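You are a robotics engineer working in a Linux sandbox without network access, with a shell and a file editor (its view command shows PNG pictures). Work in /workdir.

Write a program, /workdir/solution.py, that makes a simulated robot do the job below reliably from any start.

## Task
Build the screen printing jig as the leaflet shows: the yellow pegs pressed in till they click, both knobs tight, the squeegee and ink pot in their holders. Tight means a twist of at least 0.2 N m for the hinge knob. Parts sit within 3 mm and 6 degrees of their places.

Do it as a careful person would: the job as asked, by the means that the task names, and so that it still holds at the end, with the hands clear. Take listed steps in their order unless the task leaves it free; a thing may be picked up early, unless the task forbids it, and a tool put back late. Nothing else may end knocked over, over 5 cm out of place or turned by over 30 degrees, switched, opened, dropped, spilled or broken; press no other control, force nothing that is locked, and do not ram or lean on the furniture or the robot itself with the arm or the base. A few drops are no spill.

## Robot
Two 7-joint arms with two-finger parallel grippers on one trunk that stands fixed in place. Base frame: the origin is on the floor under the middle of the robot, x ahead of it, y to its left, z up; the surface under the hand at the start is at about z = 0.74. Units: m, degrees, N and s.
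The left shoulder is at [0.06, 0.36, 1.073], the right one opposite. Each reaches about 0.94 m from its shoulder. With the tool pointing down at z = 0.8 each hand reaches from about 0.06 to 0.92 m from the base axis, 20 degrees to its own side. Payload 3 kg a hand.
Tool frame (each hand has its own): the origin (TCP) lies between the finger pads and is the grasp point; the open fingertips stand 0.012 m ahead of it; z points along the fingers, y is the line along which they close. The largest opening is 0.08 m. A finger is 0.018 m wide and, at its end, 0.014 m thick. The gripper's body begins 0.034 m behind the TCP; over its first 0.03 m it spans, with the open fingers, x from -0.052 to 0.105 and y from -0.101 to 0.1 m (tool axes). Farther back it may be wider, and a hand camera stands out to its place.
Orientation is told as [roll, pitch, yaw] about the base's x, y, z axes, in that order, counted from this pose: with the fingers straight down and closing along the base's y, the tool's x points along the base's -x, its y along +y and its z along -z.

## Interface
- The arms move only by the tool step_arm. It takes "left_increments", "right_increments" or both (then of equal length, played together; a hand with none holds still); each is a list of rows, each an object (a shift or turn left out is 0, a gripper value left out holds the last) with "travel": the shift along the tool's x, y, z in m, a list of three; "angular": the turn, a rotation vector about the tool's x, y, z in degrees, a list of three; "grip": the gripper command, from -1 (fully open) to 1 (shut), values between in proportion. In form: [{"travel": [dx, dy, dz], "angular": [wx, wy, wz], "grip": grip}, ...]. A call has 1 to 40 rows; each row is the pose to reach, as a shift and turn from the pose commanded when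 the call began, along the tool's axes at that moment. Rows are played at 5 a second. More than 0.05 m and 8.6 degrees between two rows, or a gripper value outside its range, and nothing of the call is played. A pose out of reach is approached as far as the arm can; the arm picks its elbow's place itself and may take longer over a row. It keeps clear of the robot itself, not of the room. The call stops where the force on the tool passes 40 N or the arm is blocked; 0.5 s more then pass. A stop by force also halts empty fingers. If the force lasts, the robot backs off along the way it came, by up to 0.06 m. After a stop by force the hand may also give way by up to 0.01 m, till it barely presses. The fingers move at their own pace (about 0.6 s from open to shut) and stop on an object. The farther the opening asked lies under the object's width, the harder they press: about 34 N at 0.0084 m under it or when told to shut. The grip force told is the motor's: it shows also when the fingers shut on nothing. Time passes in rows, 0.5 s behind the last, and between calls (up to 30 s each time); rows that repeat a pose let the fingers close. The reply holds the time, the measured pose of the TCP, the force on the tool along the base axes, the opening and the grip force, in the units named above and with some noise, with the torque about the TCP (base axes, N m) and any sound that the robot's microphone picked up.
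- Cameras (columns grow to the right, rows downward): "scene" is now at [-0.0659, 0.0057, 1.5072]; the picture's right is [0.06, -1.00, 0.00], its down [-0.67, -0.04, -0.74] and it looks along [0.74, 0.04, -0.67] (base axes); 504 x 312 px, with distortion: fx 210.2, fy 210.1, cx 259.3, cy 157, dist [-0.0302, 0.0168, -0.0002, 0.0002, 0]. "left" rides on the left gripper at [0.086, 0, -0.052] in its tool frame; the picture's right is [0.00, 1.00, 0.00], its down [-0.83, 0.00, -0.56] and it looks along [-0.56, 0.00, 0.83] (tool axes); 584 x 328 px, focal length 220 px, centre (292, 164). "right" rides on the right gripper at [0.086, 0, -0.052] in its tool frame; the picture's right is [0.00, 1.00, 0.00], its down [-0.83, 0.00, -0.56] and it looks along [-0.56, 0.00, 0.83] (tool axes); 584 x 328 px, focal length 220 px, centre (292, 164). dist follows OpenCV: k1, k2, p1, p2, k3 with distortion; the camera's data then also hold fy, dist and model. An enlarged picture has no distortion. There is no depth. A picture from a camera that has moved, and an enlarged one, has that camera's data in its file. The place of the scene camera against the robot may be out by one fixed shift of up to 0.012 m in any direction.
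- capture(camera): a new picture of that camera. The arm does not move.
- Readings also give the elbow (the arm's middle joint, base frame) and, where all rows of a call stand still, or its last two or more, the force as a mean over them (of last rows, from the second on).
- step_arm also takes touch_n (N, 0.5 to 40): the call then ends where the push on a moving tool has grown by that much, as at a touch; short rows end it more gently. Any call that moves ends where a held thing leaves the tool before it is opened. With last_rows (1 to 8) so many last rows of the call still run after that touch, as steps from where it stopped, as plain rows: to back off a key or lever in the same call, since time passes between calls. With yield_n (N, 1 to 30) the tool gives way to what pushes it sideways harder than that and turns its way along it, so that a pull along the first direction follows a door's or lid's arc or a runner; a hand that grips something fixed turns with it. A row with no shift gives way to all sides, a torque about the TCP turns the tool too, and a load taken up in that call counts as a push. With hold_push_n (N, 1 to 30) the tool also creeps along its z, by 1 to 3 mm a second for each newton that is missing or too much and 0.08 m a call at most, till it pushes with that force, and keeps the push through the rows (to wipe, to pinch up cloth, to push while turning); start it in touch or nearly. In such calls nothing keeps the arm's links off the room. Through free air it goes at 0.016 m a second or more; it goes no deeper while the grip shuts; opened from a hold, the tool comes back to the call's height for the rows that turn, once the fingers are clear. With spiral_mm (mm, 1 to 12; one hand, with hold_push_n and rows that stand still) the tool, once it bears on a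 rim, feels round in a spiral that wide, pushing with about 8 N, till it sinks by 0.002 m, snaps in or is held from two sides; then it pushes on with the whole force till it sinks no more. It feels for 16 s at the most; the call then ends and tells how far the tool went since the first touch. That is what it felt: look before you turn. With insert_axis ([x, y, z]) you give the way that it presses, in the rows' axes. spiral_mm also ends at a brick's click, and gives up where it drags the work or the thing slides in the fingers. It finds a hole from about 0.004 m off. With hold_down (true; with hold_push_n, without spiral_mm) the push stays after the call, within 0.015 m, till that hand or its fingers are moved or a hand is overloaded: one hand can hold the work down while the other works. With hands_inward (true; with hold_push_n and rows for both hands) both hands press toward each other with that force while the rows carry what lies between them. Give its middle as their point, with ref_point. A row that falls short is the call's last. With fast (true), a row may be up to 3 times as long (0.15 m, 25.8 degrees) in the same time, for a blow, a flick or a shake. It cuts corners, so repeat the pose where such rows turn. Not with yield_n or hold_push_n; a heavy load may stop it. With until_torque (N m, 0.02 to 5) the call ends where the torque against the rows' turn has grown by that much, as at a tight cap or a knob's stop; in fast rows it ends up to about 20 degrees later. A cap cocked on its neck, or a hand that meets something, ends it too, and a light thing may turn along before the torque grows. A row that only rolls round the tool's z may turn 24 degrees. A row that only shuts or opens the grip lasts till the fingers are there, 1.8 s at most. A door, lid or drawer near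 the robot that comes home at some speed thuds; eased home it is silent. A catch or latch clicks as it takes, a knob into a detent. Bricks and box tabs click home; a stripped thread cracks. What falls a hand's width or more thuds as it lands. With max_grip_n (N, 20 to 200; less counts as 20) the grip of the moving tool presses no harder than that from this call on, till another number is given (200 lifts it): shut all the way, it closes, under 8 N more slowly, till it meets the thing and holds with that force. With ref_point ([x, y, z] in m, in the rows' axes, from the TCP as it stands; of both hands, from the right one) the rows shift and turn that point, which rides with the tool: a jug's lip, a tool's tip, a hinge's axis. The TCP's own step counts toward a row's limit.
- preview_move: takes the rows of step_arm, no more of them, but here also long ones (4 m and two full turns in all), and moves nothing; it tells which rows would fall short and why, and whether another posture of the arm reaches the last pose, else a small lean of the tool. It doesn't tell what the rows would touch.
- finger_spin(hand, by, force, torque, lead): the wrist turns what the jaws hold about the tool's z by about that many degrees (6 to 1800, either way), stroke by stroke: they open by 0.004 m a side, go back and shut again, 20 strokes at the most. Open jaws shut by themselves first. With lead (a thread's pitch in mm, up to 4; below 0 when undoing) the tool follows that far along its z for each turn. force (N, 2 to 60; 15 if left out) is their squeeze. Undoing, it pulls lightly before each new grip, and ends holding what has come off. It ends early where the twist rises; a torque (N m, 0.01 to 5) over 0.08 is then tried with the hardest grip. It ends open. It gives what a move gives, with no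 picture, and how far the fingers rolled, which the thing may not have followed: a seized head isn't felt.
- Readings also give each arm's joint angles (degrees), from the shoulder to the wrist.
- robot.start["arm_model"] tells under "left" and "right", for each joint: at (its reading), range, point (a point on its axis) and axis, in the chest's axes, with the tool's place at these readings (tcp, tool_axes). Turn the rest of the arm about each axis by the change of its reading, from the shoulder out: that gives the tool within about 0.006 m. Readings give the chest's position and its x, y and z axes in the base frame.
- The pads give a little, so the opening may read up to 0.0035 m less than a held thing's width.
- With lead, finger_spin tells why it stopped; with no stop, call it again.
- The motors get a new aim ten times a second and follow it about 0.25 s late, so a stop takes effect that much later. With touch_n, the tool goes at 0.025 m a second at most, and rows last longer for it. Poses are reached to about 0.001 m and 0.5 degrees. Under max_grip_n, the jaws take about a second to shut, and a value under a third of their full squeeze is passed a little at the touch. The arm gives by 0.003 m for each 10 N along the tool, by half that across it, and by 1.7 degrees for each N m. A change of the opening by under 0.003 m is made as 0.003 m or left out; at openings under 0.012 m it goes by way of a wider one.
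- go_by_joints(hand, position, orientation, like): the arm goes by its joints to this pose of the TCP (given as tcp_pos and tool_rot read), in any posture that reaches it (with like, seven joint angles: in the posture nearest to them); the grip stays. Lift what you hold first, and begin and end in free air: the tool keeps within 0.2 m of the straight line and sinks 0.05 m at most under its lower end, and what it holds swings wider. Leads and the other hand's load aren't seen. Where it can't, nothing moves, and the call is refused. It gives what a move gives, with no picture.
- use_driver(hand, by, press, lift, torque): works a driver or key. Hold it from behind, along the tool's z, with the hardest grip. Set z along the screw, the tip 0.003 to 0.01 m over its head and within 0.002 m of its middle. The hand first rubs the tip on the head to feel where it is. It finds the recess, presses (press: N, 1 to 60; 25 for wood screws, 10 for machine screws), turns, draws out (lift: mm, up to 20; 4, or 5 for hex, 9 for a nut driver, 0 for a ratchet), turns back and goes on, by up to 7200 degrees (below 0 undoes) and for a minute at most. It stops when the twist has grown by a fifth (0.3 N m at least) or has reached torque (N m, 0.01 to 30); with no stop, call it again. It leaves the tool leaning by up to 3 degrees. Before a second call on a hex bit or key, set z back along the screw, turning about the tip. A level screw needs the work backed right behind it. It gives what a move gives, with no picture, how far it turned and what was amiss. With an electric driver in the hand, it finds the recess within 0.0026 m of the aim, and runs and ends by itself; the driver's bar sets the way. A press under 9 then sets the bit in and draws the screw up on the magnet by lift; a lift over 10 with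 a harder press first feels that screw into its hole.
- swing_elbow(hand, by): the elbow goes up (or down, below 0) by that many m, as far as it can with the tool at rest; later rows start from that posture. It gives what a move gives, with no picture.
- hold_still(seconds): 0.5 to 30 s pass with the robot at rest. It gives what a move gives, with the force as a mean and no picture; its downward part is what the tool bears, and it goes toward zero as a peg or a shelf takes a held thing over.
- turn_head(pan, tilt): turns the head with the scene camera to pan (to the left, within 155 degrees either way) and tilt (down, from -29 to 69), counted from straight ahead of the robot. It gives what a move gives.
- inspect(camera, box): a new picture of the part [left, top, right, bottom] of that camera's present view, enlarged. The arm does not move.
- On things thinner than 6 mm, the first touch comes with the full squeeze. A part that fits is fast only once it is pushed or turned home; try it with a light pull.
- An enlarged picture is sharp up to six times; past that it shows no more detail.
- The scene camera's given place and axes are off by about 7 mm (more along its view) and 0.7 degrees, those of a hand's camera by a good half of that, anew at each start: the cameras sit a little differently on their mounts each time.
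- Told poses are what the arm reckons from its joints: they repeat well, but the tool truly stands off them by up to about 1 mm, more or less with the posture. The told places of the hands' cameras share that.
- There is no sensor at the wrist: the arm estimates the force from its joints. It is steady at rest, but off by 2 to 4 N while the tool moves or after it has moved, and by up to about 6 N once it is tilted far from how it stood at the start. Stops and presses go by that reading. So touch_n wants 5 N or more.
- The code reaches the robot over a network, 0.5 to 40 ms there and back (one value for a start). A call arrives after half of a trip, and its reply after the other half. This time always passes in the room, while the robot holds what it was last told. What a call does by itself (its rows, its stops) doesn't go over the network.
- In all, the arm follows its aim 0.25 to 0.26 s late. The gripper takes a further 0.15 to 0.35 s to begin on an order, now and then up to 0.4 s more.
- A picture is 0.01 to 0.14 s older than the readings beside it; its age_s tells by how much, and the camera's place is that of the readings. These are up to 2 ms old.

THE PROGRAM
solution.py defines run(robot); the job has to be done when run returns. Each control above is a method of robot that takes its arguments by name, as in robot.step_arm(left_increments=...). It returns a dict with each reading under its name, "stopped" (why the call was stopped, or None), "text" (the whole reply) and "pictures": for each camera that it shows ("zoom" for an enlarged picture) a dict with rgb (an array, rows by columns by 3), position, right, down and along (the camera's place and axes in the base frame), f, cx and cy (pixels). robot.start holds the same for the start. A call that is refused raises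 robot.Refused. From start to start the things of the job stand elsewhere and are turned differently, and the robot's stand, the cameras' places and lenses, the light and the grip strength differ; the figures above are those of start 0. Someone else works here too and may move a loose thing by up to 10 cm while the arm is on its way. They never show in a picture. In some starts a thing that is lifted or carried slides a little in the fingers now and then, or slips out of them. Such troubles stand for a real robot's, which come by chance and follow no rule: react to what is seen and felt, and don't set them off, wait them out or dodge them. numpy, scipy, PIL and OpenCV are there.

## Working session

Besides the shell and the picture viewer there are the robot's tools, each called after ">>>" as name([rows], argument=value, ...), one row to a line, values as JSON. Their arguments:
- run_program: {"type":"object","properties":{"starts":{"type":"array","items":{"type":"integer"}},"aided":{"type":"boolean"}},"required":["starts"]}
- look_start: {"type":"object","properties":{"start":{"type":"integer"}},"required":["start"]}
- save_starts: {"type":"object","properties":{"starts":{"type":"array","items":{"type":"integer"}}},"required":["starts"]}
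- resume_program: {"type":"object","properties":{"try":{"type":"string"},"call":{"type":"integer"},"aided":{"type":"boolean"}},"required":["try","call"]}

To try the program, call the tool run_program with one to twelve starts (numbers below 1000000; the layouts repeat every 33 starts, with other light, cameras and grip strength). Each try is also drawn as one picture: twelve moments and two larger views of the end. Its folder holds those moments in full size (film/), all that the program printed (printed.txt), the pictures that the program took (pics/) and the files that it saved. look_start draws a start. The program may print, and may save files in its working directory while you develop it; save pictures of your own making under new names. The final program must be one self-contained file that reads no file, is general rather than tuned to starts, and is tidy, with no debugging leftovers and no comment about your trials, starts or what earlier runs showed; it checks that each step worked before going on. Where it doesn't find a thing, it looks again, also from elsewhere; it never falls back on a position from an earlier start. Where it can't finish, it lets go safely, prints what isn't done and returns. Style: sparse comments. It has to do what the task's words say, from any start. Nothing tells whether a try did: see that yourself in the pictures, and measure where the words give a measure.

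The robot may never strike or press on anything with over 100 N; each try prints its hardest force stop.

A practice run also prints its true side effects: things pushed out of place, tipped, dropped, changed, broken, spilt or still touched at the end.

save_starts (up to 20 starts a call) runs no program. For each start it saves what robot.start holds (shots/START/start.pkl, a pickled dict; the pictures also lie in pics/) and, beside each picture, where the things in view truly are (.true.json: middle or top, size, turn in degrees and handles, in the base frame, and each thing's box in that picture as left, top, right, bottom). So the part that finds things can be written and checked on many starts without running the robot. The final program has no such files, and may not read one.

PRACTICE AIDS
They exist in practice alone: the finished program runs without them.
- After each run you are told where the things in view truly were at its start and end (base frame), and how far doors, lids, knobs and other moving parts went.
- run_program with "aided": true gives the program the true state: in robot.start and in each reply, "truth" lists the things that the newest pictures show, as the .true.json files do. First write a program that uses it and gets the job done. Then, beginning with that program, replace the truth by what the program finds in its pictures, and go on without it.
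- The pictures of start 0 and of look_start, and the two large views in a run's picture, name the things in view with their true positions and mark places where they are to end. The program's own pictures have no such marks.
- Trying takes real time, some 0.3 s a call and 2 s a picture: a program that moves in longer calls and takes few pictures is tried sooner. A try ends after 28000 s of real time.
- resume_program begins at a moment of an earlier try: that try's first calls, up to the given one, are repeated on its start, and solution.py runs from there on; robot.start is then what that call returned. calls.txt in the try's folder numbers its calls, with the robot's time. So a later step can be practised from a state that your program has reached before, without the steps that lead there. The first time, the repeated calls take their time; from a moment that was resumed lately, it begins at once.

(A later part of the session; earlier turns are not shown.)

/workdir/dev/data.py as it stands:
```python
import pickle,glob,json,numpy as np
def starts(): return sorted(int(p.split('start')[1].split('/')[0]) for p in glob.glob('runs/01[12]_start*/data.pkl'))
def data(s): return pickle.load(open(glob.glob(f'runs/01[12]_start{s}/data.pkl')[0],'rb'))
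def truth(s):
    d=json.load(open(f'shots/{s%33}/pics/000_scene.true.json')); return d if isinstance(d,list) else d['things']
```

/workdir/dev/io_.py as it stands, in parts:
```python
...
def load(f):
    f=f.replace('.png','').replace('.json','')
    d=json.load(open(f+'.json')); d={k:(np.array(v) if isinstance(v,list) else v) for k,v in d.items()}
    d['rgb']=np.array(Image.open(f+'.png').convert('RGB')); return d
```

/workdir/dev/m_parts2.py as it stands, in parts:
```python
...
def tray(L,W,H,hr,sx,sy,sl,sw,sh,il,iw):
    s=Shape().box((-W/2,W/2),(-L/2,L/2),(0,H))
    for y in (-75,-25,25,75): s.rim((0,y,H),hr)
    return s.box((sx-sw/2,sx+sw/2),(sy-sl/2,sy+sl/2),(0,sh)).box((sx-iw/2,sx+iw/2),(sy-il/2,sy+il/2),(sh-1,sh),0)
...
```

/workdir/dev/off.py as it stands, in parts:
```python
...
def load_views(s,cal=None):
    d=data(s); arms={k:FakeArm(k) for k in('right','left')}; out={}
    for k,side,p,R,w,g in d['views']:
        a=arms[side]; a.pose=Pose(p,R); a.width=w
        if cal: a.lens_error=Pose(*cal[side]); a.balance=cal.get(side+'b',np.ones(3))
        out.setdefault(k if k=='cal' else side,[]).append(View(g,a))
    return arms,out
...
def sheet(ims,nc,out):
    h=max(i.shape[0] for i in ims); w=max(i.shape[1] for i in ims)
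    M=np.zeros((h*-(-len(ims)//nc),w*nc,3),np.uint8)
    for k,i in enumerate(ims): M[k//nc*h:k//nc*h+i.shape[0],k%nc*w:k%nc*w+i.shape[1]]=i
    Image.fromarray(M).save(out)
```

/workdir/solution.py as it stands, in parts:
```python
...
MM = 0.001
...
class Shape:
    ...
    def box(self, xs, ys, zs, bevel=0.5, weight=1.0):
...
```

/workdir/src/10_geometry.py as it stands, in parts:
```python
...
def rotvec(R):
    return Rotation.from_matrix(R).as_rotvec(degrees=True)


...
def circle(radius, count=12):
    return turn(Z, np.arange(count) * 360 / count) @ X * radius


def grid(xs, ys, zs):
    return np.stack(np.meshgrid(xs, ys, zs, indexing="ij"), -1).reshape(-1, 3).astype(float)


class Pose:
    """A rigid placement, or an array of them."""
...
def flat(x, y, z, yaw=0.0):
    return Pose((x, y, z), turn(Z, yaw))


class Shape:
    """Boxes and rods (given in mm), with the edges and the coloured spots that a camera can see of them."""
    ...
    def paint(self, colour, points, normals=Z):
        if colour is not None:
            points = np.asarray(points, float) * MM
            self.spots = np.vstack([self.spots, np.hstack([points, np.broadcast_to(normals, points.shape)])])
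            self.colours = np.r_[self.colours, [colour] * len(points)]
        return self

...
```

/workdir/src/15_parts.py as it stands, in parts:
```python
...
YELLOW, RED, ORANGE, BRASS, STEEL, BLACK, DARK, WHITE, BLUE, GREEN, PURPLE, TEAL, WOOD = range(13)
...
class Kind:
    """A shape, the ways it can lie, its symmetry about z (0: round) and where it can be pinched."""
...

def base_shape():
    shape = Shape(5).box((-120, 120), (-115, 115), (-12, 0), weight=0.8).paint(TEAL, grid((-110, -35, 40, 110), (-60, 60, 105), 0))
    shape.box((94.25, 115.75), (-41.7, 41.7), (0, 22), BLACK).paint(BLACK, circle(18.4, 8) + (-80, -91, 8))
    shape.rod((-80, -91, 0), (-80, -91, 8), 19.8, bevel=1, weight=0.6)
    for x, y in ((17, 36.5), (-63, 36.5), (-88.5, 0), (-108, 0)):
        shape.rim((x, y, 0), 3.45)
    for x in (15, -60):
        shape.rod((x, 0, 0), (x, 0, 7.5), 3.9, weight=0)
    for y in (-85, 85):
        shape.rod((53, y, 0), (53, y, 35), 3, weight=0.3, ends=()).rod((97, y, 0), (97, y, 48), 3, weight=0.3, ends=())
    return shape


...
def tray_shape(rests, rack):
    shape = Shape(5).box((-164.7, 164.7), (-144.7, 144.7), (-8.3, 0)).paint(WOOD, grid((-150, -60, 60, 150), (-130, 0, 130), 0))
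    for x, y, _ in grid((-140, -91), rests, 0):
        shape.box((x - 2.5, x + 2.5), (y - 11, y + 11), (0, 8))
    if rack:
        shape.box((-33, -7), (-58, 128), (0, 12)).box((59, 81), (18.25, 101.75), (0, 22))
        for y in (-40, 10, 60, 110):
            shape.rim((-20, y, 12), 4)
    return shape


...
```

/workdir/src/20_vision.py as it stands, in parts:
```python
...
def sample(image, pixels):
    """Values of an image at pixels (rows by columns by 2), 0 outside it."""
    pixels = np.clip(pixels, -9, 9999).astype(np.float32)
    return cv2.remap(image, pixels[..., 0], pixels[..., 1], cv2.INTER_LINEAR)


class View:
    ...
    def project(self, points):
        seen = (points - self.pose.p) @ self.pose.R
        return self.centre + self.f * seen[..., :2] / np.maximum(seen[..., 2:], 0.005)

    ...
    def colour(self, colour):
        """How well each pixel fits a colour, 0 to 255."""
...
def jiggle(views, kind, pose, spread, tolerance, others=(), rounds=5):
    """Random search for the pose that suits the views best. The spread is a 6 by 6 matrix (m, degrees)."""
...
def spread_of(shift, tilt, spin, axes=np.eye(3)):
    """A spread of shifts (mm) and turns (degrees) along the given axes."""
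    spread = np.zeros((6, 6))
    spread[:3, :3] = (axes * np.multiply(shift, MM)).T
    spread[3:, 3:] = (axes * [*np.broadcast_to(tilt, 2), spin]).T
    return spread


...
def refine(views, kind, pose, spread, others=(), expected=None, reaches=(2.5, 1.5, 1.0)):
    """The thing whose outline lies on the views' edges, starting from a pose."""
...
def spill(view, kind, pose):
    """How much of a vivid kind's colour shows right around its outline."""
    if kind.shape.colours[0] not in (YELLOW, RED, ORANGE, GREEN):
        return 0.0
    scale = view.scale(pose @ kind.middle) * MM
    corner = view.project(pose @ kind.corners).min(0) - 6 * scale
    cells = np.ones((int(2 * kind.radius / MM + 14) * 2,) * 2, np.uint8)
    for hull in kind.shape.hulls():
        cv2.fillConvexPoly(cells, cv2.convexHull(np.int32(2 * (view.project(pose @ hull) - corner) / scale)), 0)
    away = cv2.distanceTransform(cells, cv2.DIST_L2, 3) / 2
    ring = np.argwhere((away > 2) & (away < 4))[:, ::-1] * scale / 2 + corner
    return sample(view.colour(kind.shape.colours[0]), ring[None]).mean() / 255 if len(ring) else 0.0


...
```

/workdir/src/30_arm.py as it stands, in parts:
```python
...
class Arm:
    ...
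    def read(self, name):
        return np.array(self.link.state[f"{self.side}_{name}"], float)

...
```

```bash
cd /workdir; python3 - <<'EOF'
p='src/15_parts.py'; s=open(p).read()
s=s.replace('''        shape.box((-33, -7), (-58, 128), (0, 12)).box((59, 81), (18.25, 101.75), (0, 22))
''','''        add_slot(shape.box((-33, -7), (-58, 128), (0, 12)), 70, 60, None)
''')
s=s.replace('''    shape.box((94.25, 115.75), (-41.7, 41.7), (0, 22), BLACK).paint(BLACK, circle(18.4, 8) + (-80, -91, 8))
''','''    add_slot(shape, 105, 0, BLACK).paint(BLACK, circle(18.4, 8) + (-80, -91, 8))
''')
s=s.replace('''def base_shape():''','''def add_slot(shape, x, y, colour):
    for side in (-1, 1):
        shape.box(x + side * np.array([3.75, 10.75]), (y - 41.7, y + 41.7), (0, 22), colour, weight=0.7)
        shape.box((x - 3.75, x + 3.75), y + side * np.array([36, 41.7]), (0, 22), weight=0.3)
    return shape


def base_shape():''')
s=s.replace('''PARTS =''','''BIN_RIM = Kind("bin", Shape(8).box((-150, 150), (0, 4), (-1, 0)))
PARTS =''')
open(p,'w').write(s)
EOF
cat > dev/o_bin.py <<'EOF'
exec(open('dev/off.py').read())
cals=pickle.load(open('dev/cals.pkl','rb'))
ims=[]
for s in starts():
    arms,V=load_views(s,cals[s]); base=Pose(*cals[s]['base']); tray=Pose(*cals[s]['leftt'])
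    g=flat(tray.p[0],tray.p[1]+0.17,0.80); K=BIN_RIM
    pose=jiggle(V['left'],K,g,spread_of((0.1,10,0.5),0.01,1),3*MM)
    t=refine(V['left'],K,pose,spread_of((0.1,3,1),0.05,1))
    print(s,(t.pose.p-base.p)*1000,rotvec(t.pose.R),'%.2f'%t.score)
    cals[s]['bin']=(t.pose.p,t.pose.R)
    if s in(4,10):
        for v in V['left']:
            P=grid(np.arange(260,-260,-1.),np.arange(160,-60,-1.),0)*MM
            im=sample(v.rgb,v.project(t.pose@P).reshape(520,220,2)); im[::8,160]=(255,0,0); ims.append(im)
pickle.dump(cals,open('dev/cals.pkl','wb'))
sheet(ims,6,'pics/a.png')
EOF
python3 dev/o_bin.py
```

```text
Traceback (most recent call last):
  File "/workdir/dev/o_bin.py", line 8, in <module>
    t=refine(V['left'],K,pose,spread_of((0.1,3,1),0.05,1))
  File "src/20_vision.py", line 262, in refine
    return rate(views, kind, pose, others)
  File "src/20_vision.py", line 289, in rate
    scores.append(near * (0.4 + 0.6 * colours) * (1 - min(3 * spill(s.view, kind, pose), 0.5)))
                                                              ~~~~~^^^^^^^^^^^^^^^^^^^^
  File "src/20_vision.py", line 267, in spill
    if kind.shape.colours[0] not in (YELLOW, RED, ORANGE, GREEN):
       ~~~~~~~~~~~~~~~~~~^^^
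IndexError: index 0 is out of bounds for axis 0 with size 0
```

```bash
cd /workdir; python3 - <<'EOF'
p='src/20_vision.py'; s=open(p).read()
s=s.replace('''    if kind.shape.colours[0] not in (YELLOW, RED, ORANGE, GREEN):
''','''    vivid = kind.colours & {YELLOW, RED, ORANGE, GREEN}
    if not vivid:
''').replace("view.colour(kind.shape.colours[0]), ring","view.colour(min(vivid)), ring")
open(p,'w').write(s)
EOF
python3 dev/o_bin.py
```

```text
0 [ 16.1  470.54  45.44] [-0.    0.03 -0.15] 0.34
1 [ 28.97 470.34  45.9 ] [-0.    0.04 -0.16] 0.29
2 [ 10.88 469.99  44.01] [-0.    0.02 -0.09] 0.33
3 [ 14.29 470.06  44.89] [-0.   -0.   -0.46] 0.25
4 [ 25.6  470.88  44.48] [-0.   -0.   -0.87] 0.19
5 [  7.14 471.15  44.81] [-0.    0.03 -0.06] 0.37
6 [ 20.94 482.5   42.48] [ 0.   -0.   -0.06] 0.35
7 [ 11.98 470.32  44.16] [-0.    0.   -0.01] 0.33
8 [ 15.99 470.14  45.79] [ 0.    0.02 -0.02] 0.37
9 [ 10.46 470.26  43.95] [-0.    0.   -0.17] 0.36
10 [ 25.15 469.89  45.38] [ 0.    0.02 -0.16] 0.38
11 [  9.84 472.14  45.79] [ 0.   -0.01  0.03] 0.37
12 [ 10.16 469.22  45.15] [ 0.    0.02 -0.07] 0.36
13 [ 10.44 469.62  44.63] [ 0.    0.02 -0.38] 0.36
```

View /workdir/pics/a.png

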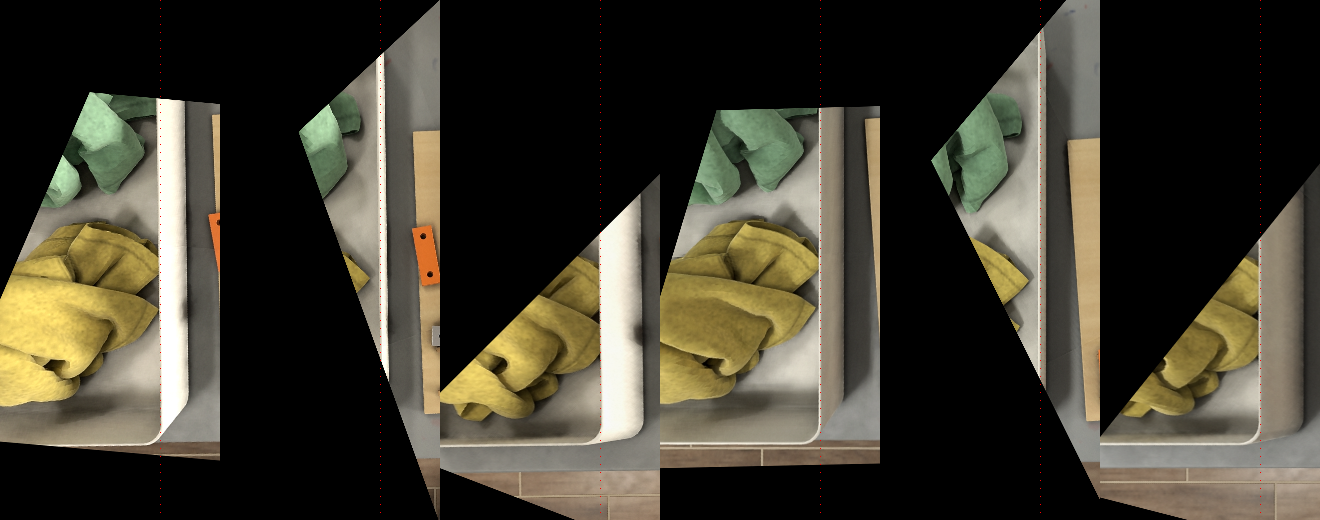

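```bash
cd /workdir; grep -n "spiral\|finger_spin\|hold_push" dev/t[123].py | cut -c1-230; grep -h "spiral\|finger" runs/00[89]_start0/log.txt runs/010_start0/log.txt | cut -c1-420 | head -14
```

```text
dev/t2.py:29:    a.step([{}]*5,hold_push_n=28,spiral_mm=4)
dev/t2.py:47:                a.step([{}]*5,hold_push_n=8,spiral_mm=3)
dev/t2.py:61:    a.step([{}]*5,hold_push_n=6,spiral_mm=3)
dev/t2.py:64:        a.move(Pose(a.pose.p,tool_axes(heading((a.pose.R@DOWN)[:,0])-40)),hold_push_n=5,until_torque=0.2)
dev/t2.py:67:        L.call('finger_spin',hand='right',by=360,lead=1,torque=0.3)
dev/t3.py:19:        a.step([{'angular':[0,0,i*10]} for i in range(1,5)],hold_push_n=5,until_torque=0.2)
dev/t3.py:23:        L.call('finger_spin',hand='right',by=720,lead=1,torque=0.3)
  [36] t55 r step_a5 {'hold_push_n': 28, 'spiral_mm': 4} [633.2  85.  770.1] [-0.4  0.1 -0.1] F [-2.4 -1.  -1.4] T [-0.13 -0.32  0.1 ] w12.6 g34 the right tool went since the first touch: [0.0011, 0.0, -0.0062] | heard: snap | stopped in row 5 (right hand): it sank and bears again, or is held from two sides; the commanded pose is now the measured one
  [49] t94 r step_a5 {'hold_push_n': 8, 'spiral_mm': 3} [766.9 -39.1 768. ] [-0.1  0.2 -0.7] F [-5.5 -0.5  9.9] T [-0.21 -0.28 -0.05] w21.1 g34 the right tool went since the first touch: [-0.0038, -0.0028, -0.0007]
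  [62] t119 r step_a5 {'hold_push_n': 8, 'spiral_mm': 3} [767.3 -38.2 782.8] [ 0.1  0.6 -0.9] F [-1.3 -0.9 -1.6] T [-0.02 -0.1   0.04] w21.8 g33 the right tool went since the first touch: [-0.0034, -0.0023, -0.0397] | stopped in row 5 (right hand): it sank and bears again, or is held from two sides; the commanded pose is now the measured one
  [75] t142 r step_a5 {'hold_push_n': 8, 'spiral_mm': 3} [767.6 -38.1 797.2] [ 0.   0.6 -0.5] F [-1.5 -1.4  0.8] T [-0.06 -0.09  0.07] w21.4 g34 the right tool went since the first touch: [-0.0031, -0.0023, -0.0175] | stopped in row 5 (right hand): it sank and bears again, or is held from two sides; the commanded pose is now the measured one
  [89] t167 r step_a5 {'hold_push_n': 6, 'spiral_mm': 3} [783.1 -38.2 815. ] [-0.1 -0.5  0.1] F [-1.8 -5.6  6. ] T [ 0.07 -0.27  0.02] w0.0 g27 the right tool went since the first touch: [-0.0091, -0.002, 0.0]
  [97] t186 r finger0 {'hand': 'right', 'by': 360, 'lead': 1, 'torque': 0.3} [781.2 -34.8 816.2] [  -0.1    0.4 -119.5] F [-2.  -0.9 -1. ] T [-0.02 -0.13  0.02] w0.0 g27 fingers rolled: 0.0 | strokes: 0 | stopped: the jaws are shut, and hold nothing
  [99] t189 r finger0 {'hand': 'right', 'by': 360, 'lead': 1, 'torque': 0.3} [781.2 -34.8 816.2] [  -0.1    0.4 -119.5] F [-2.  -0.8 -1. ] T [-0.03 -0.12  0.03] w0.0 g26 fingers rolled: 0.0 | strokes: 0 | stopped: the jaws are shut, and hold nothing
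  [101] t191 r finger0 {'hand': 'right', 'by': 360, 'lead': 1, 'torque': 0.3} [781.2 -34.8 816.2] [  -0.1    0.4 -119.5] F [-2.  -0.7 -1. ] T [-0.04 -0.13  0.03] w0.0 g26 fingers rolled: 0.0 | strokes: 0 | stopped: the jaws are shut, and hold nothing
  [103] t193 r finger0 {'hand': 'right', 'by': 360, 'lead': 1, 'torque': 0.3} [781.2 -34.8 816.2] [  -0.1    0.4 -119.5] F [-1.9 -0.8 -1. ] T [-0.03 -0.13  0.01] w0.0 g26 fingers rolled: 0.0 | strokes: 0 | stopped: the jaws are shut, and hold nothing
  [20] t174(2.6) r finger0 {'hand': 'right', 'by': 720, 'lead': 1, 'torque': 0.3} [788.3 -38.3 804.2] [   0.1   -0.2 -100.2] F [ 0.3  0.2 -0.4] T [-0.16  0.03 -0.02] w0.0 g24 fingers rolled: 0.0 | strokes: 0 | stopped: the jaws are shut, and hold nothing
  [22] t176(1.6) r finger0 {'hand': 'right', 'by': 720, 'lead': 1, 'torque': 0.3} [788.3 -38.3 804.2] [   0.1   -0.2 -100.2] F [ 0.2  0.3 -0.4] T [-0.16  0.02 -0.02] w0.0 g24 fingers rolled: 0.0 | strokes: 0 | stopped: the jaws are shut, and hold nothing
  [24] t178(1.5) r finger0 {'hand': 'right', 'by': 720, 'lead': 1, 'torque': 0.3} [788.3 -38.3 804.2] [   0.1   -0.2 -100.2] F [ 0.3  0.3 -0.4] T [-0.17  0.02 -0.03] w0.0 g24 fingers rolled: 0.0 | strokes: 0 | stopped: the jaws are shut, and hold nothing
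  [26] t180(1.6) r finger0 {'hand': 'right', 'by': 720, 'lead': 1, 'torque': 0.3} [788.3 -38.4 804.2] [   0.1   -0.2 -100.2] F [ 0.3  0.2 -0.3] T [-0.15  0.04 -0.02] w0.0 g24 fingers rolled: 0.0 | strokes: 0 | stopped: the jaws are shut, and hold nothing
  [28] t182(1.6) r finger0 {'hand': 'right', 'by': 720, 'lead': 1, 'torque': 0.3} [788.3 -38.3 804.2] [   0.1   -0.2 -100.2] F [ 0.3  0.2 -0.4] T [-0.16  0.02 -0.03] w0.0 g24 fingers rolled: 0.0 | strokes: 0 | stopped: the jaws are shut, and hold nothing
```

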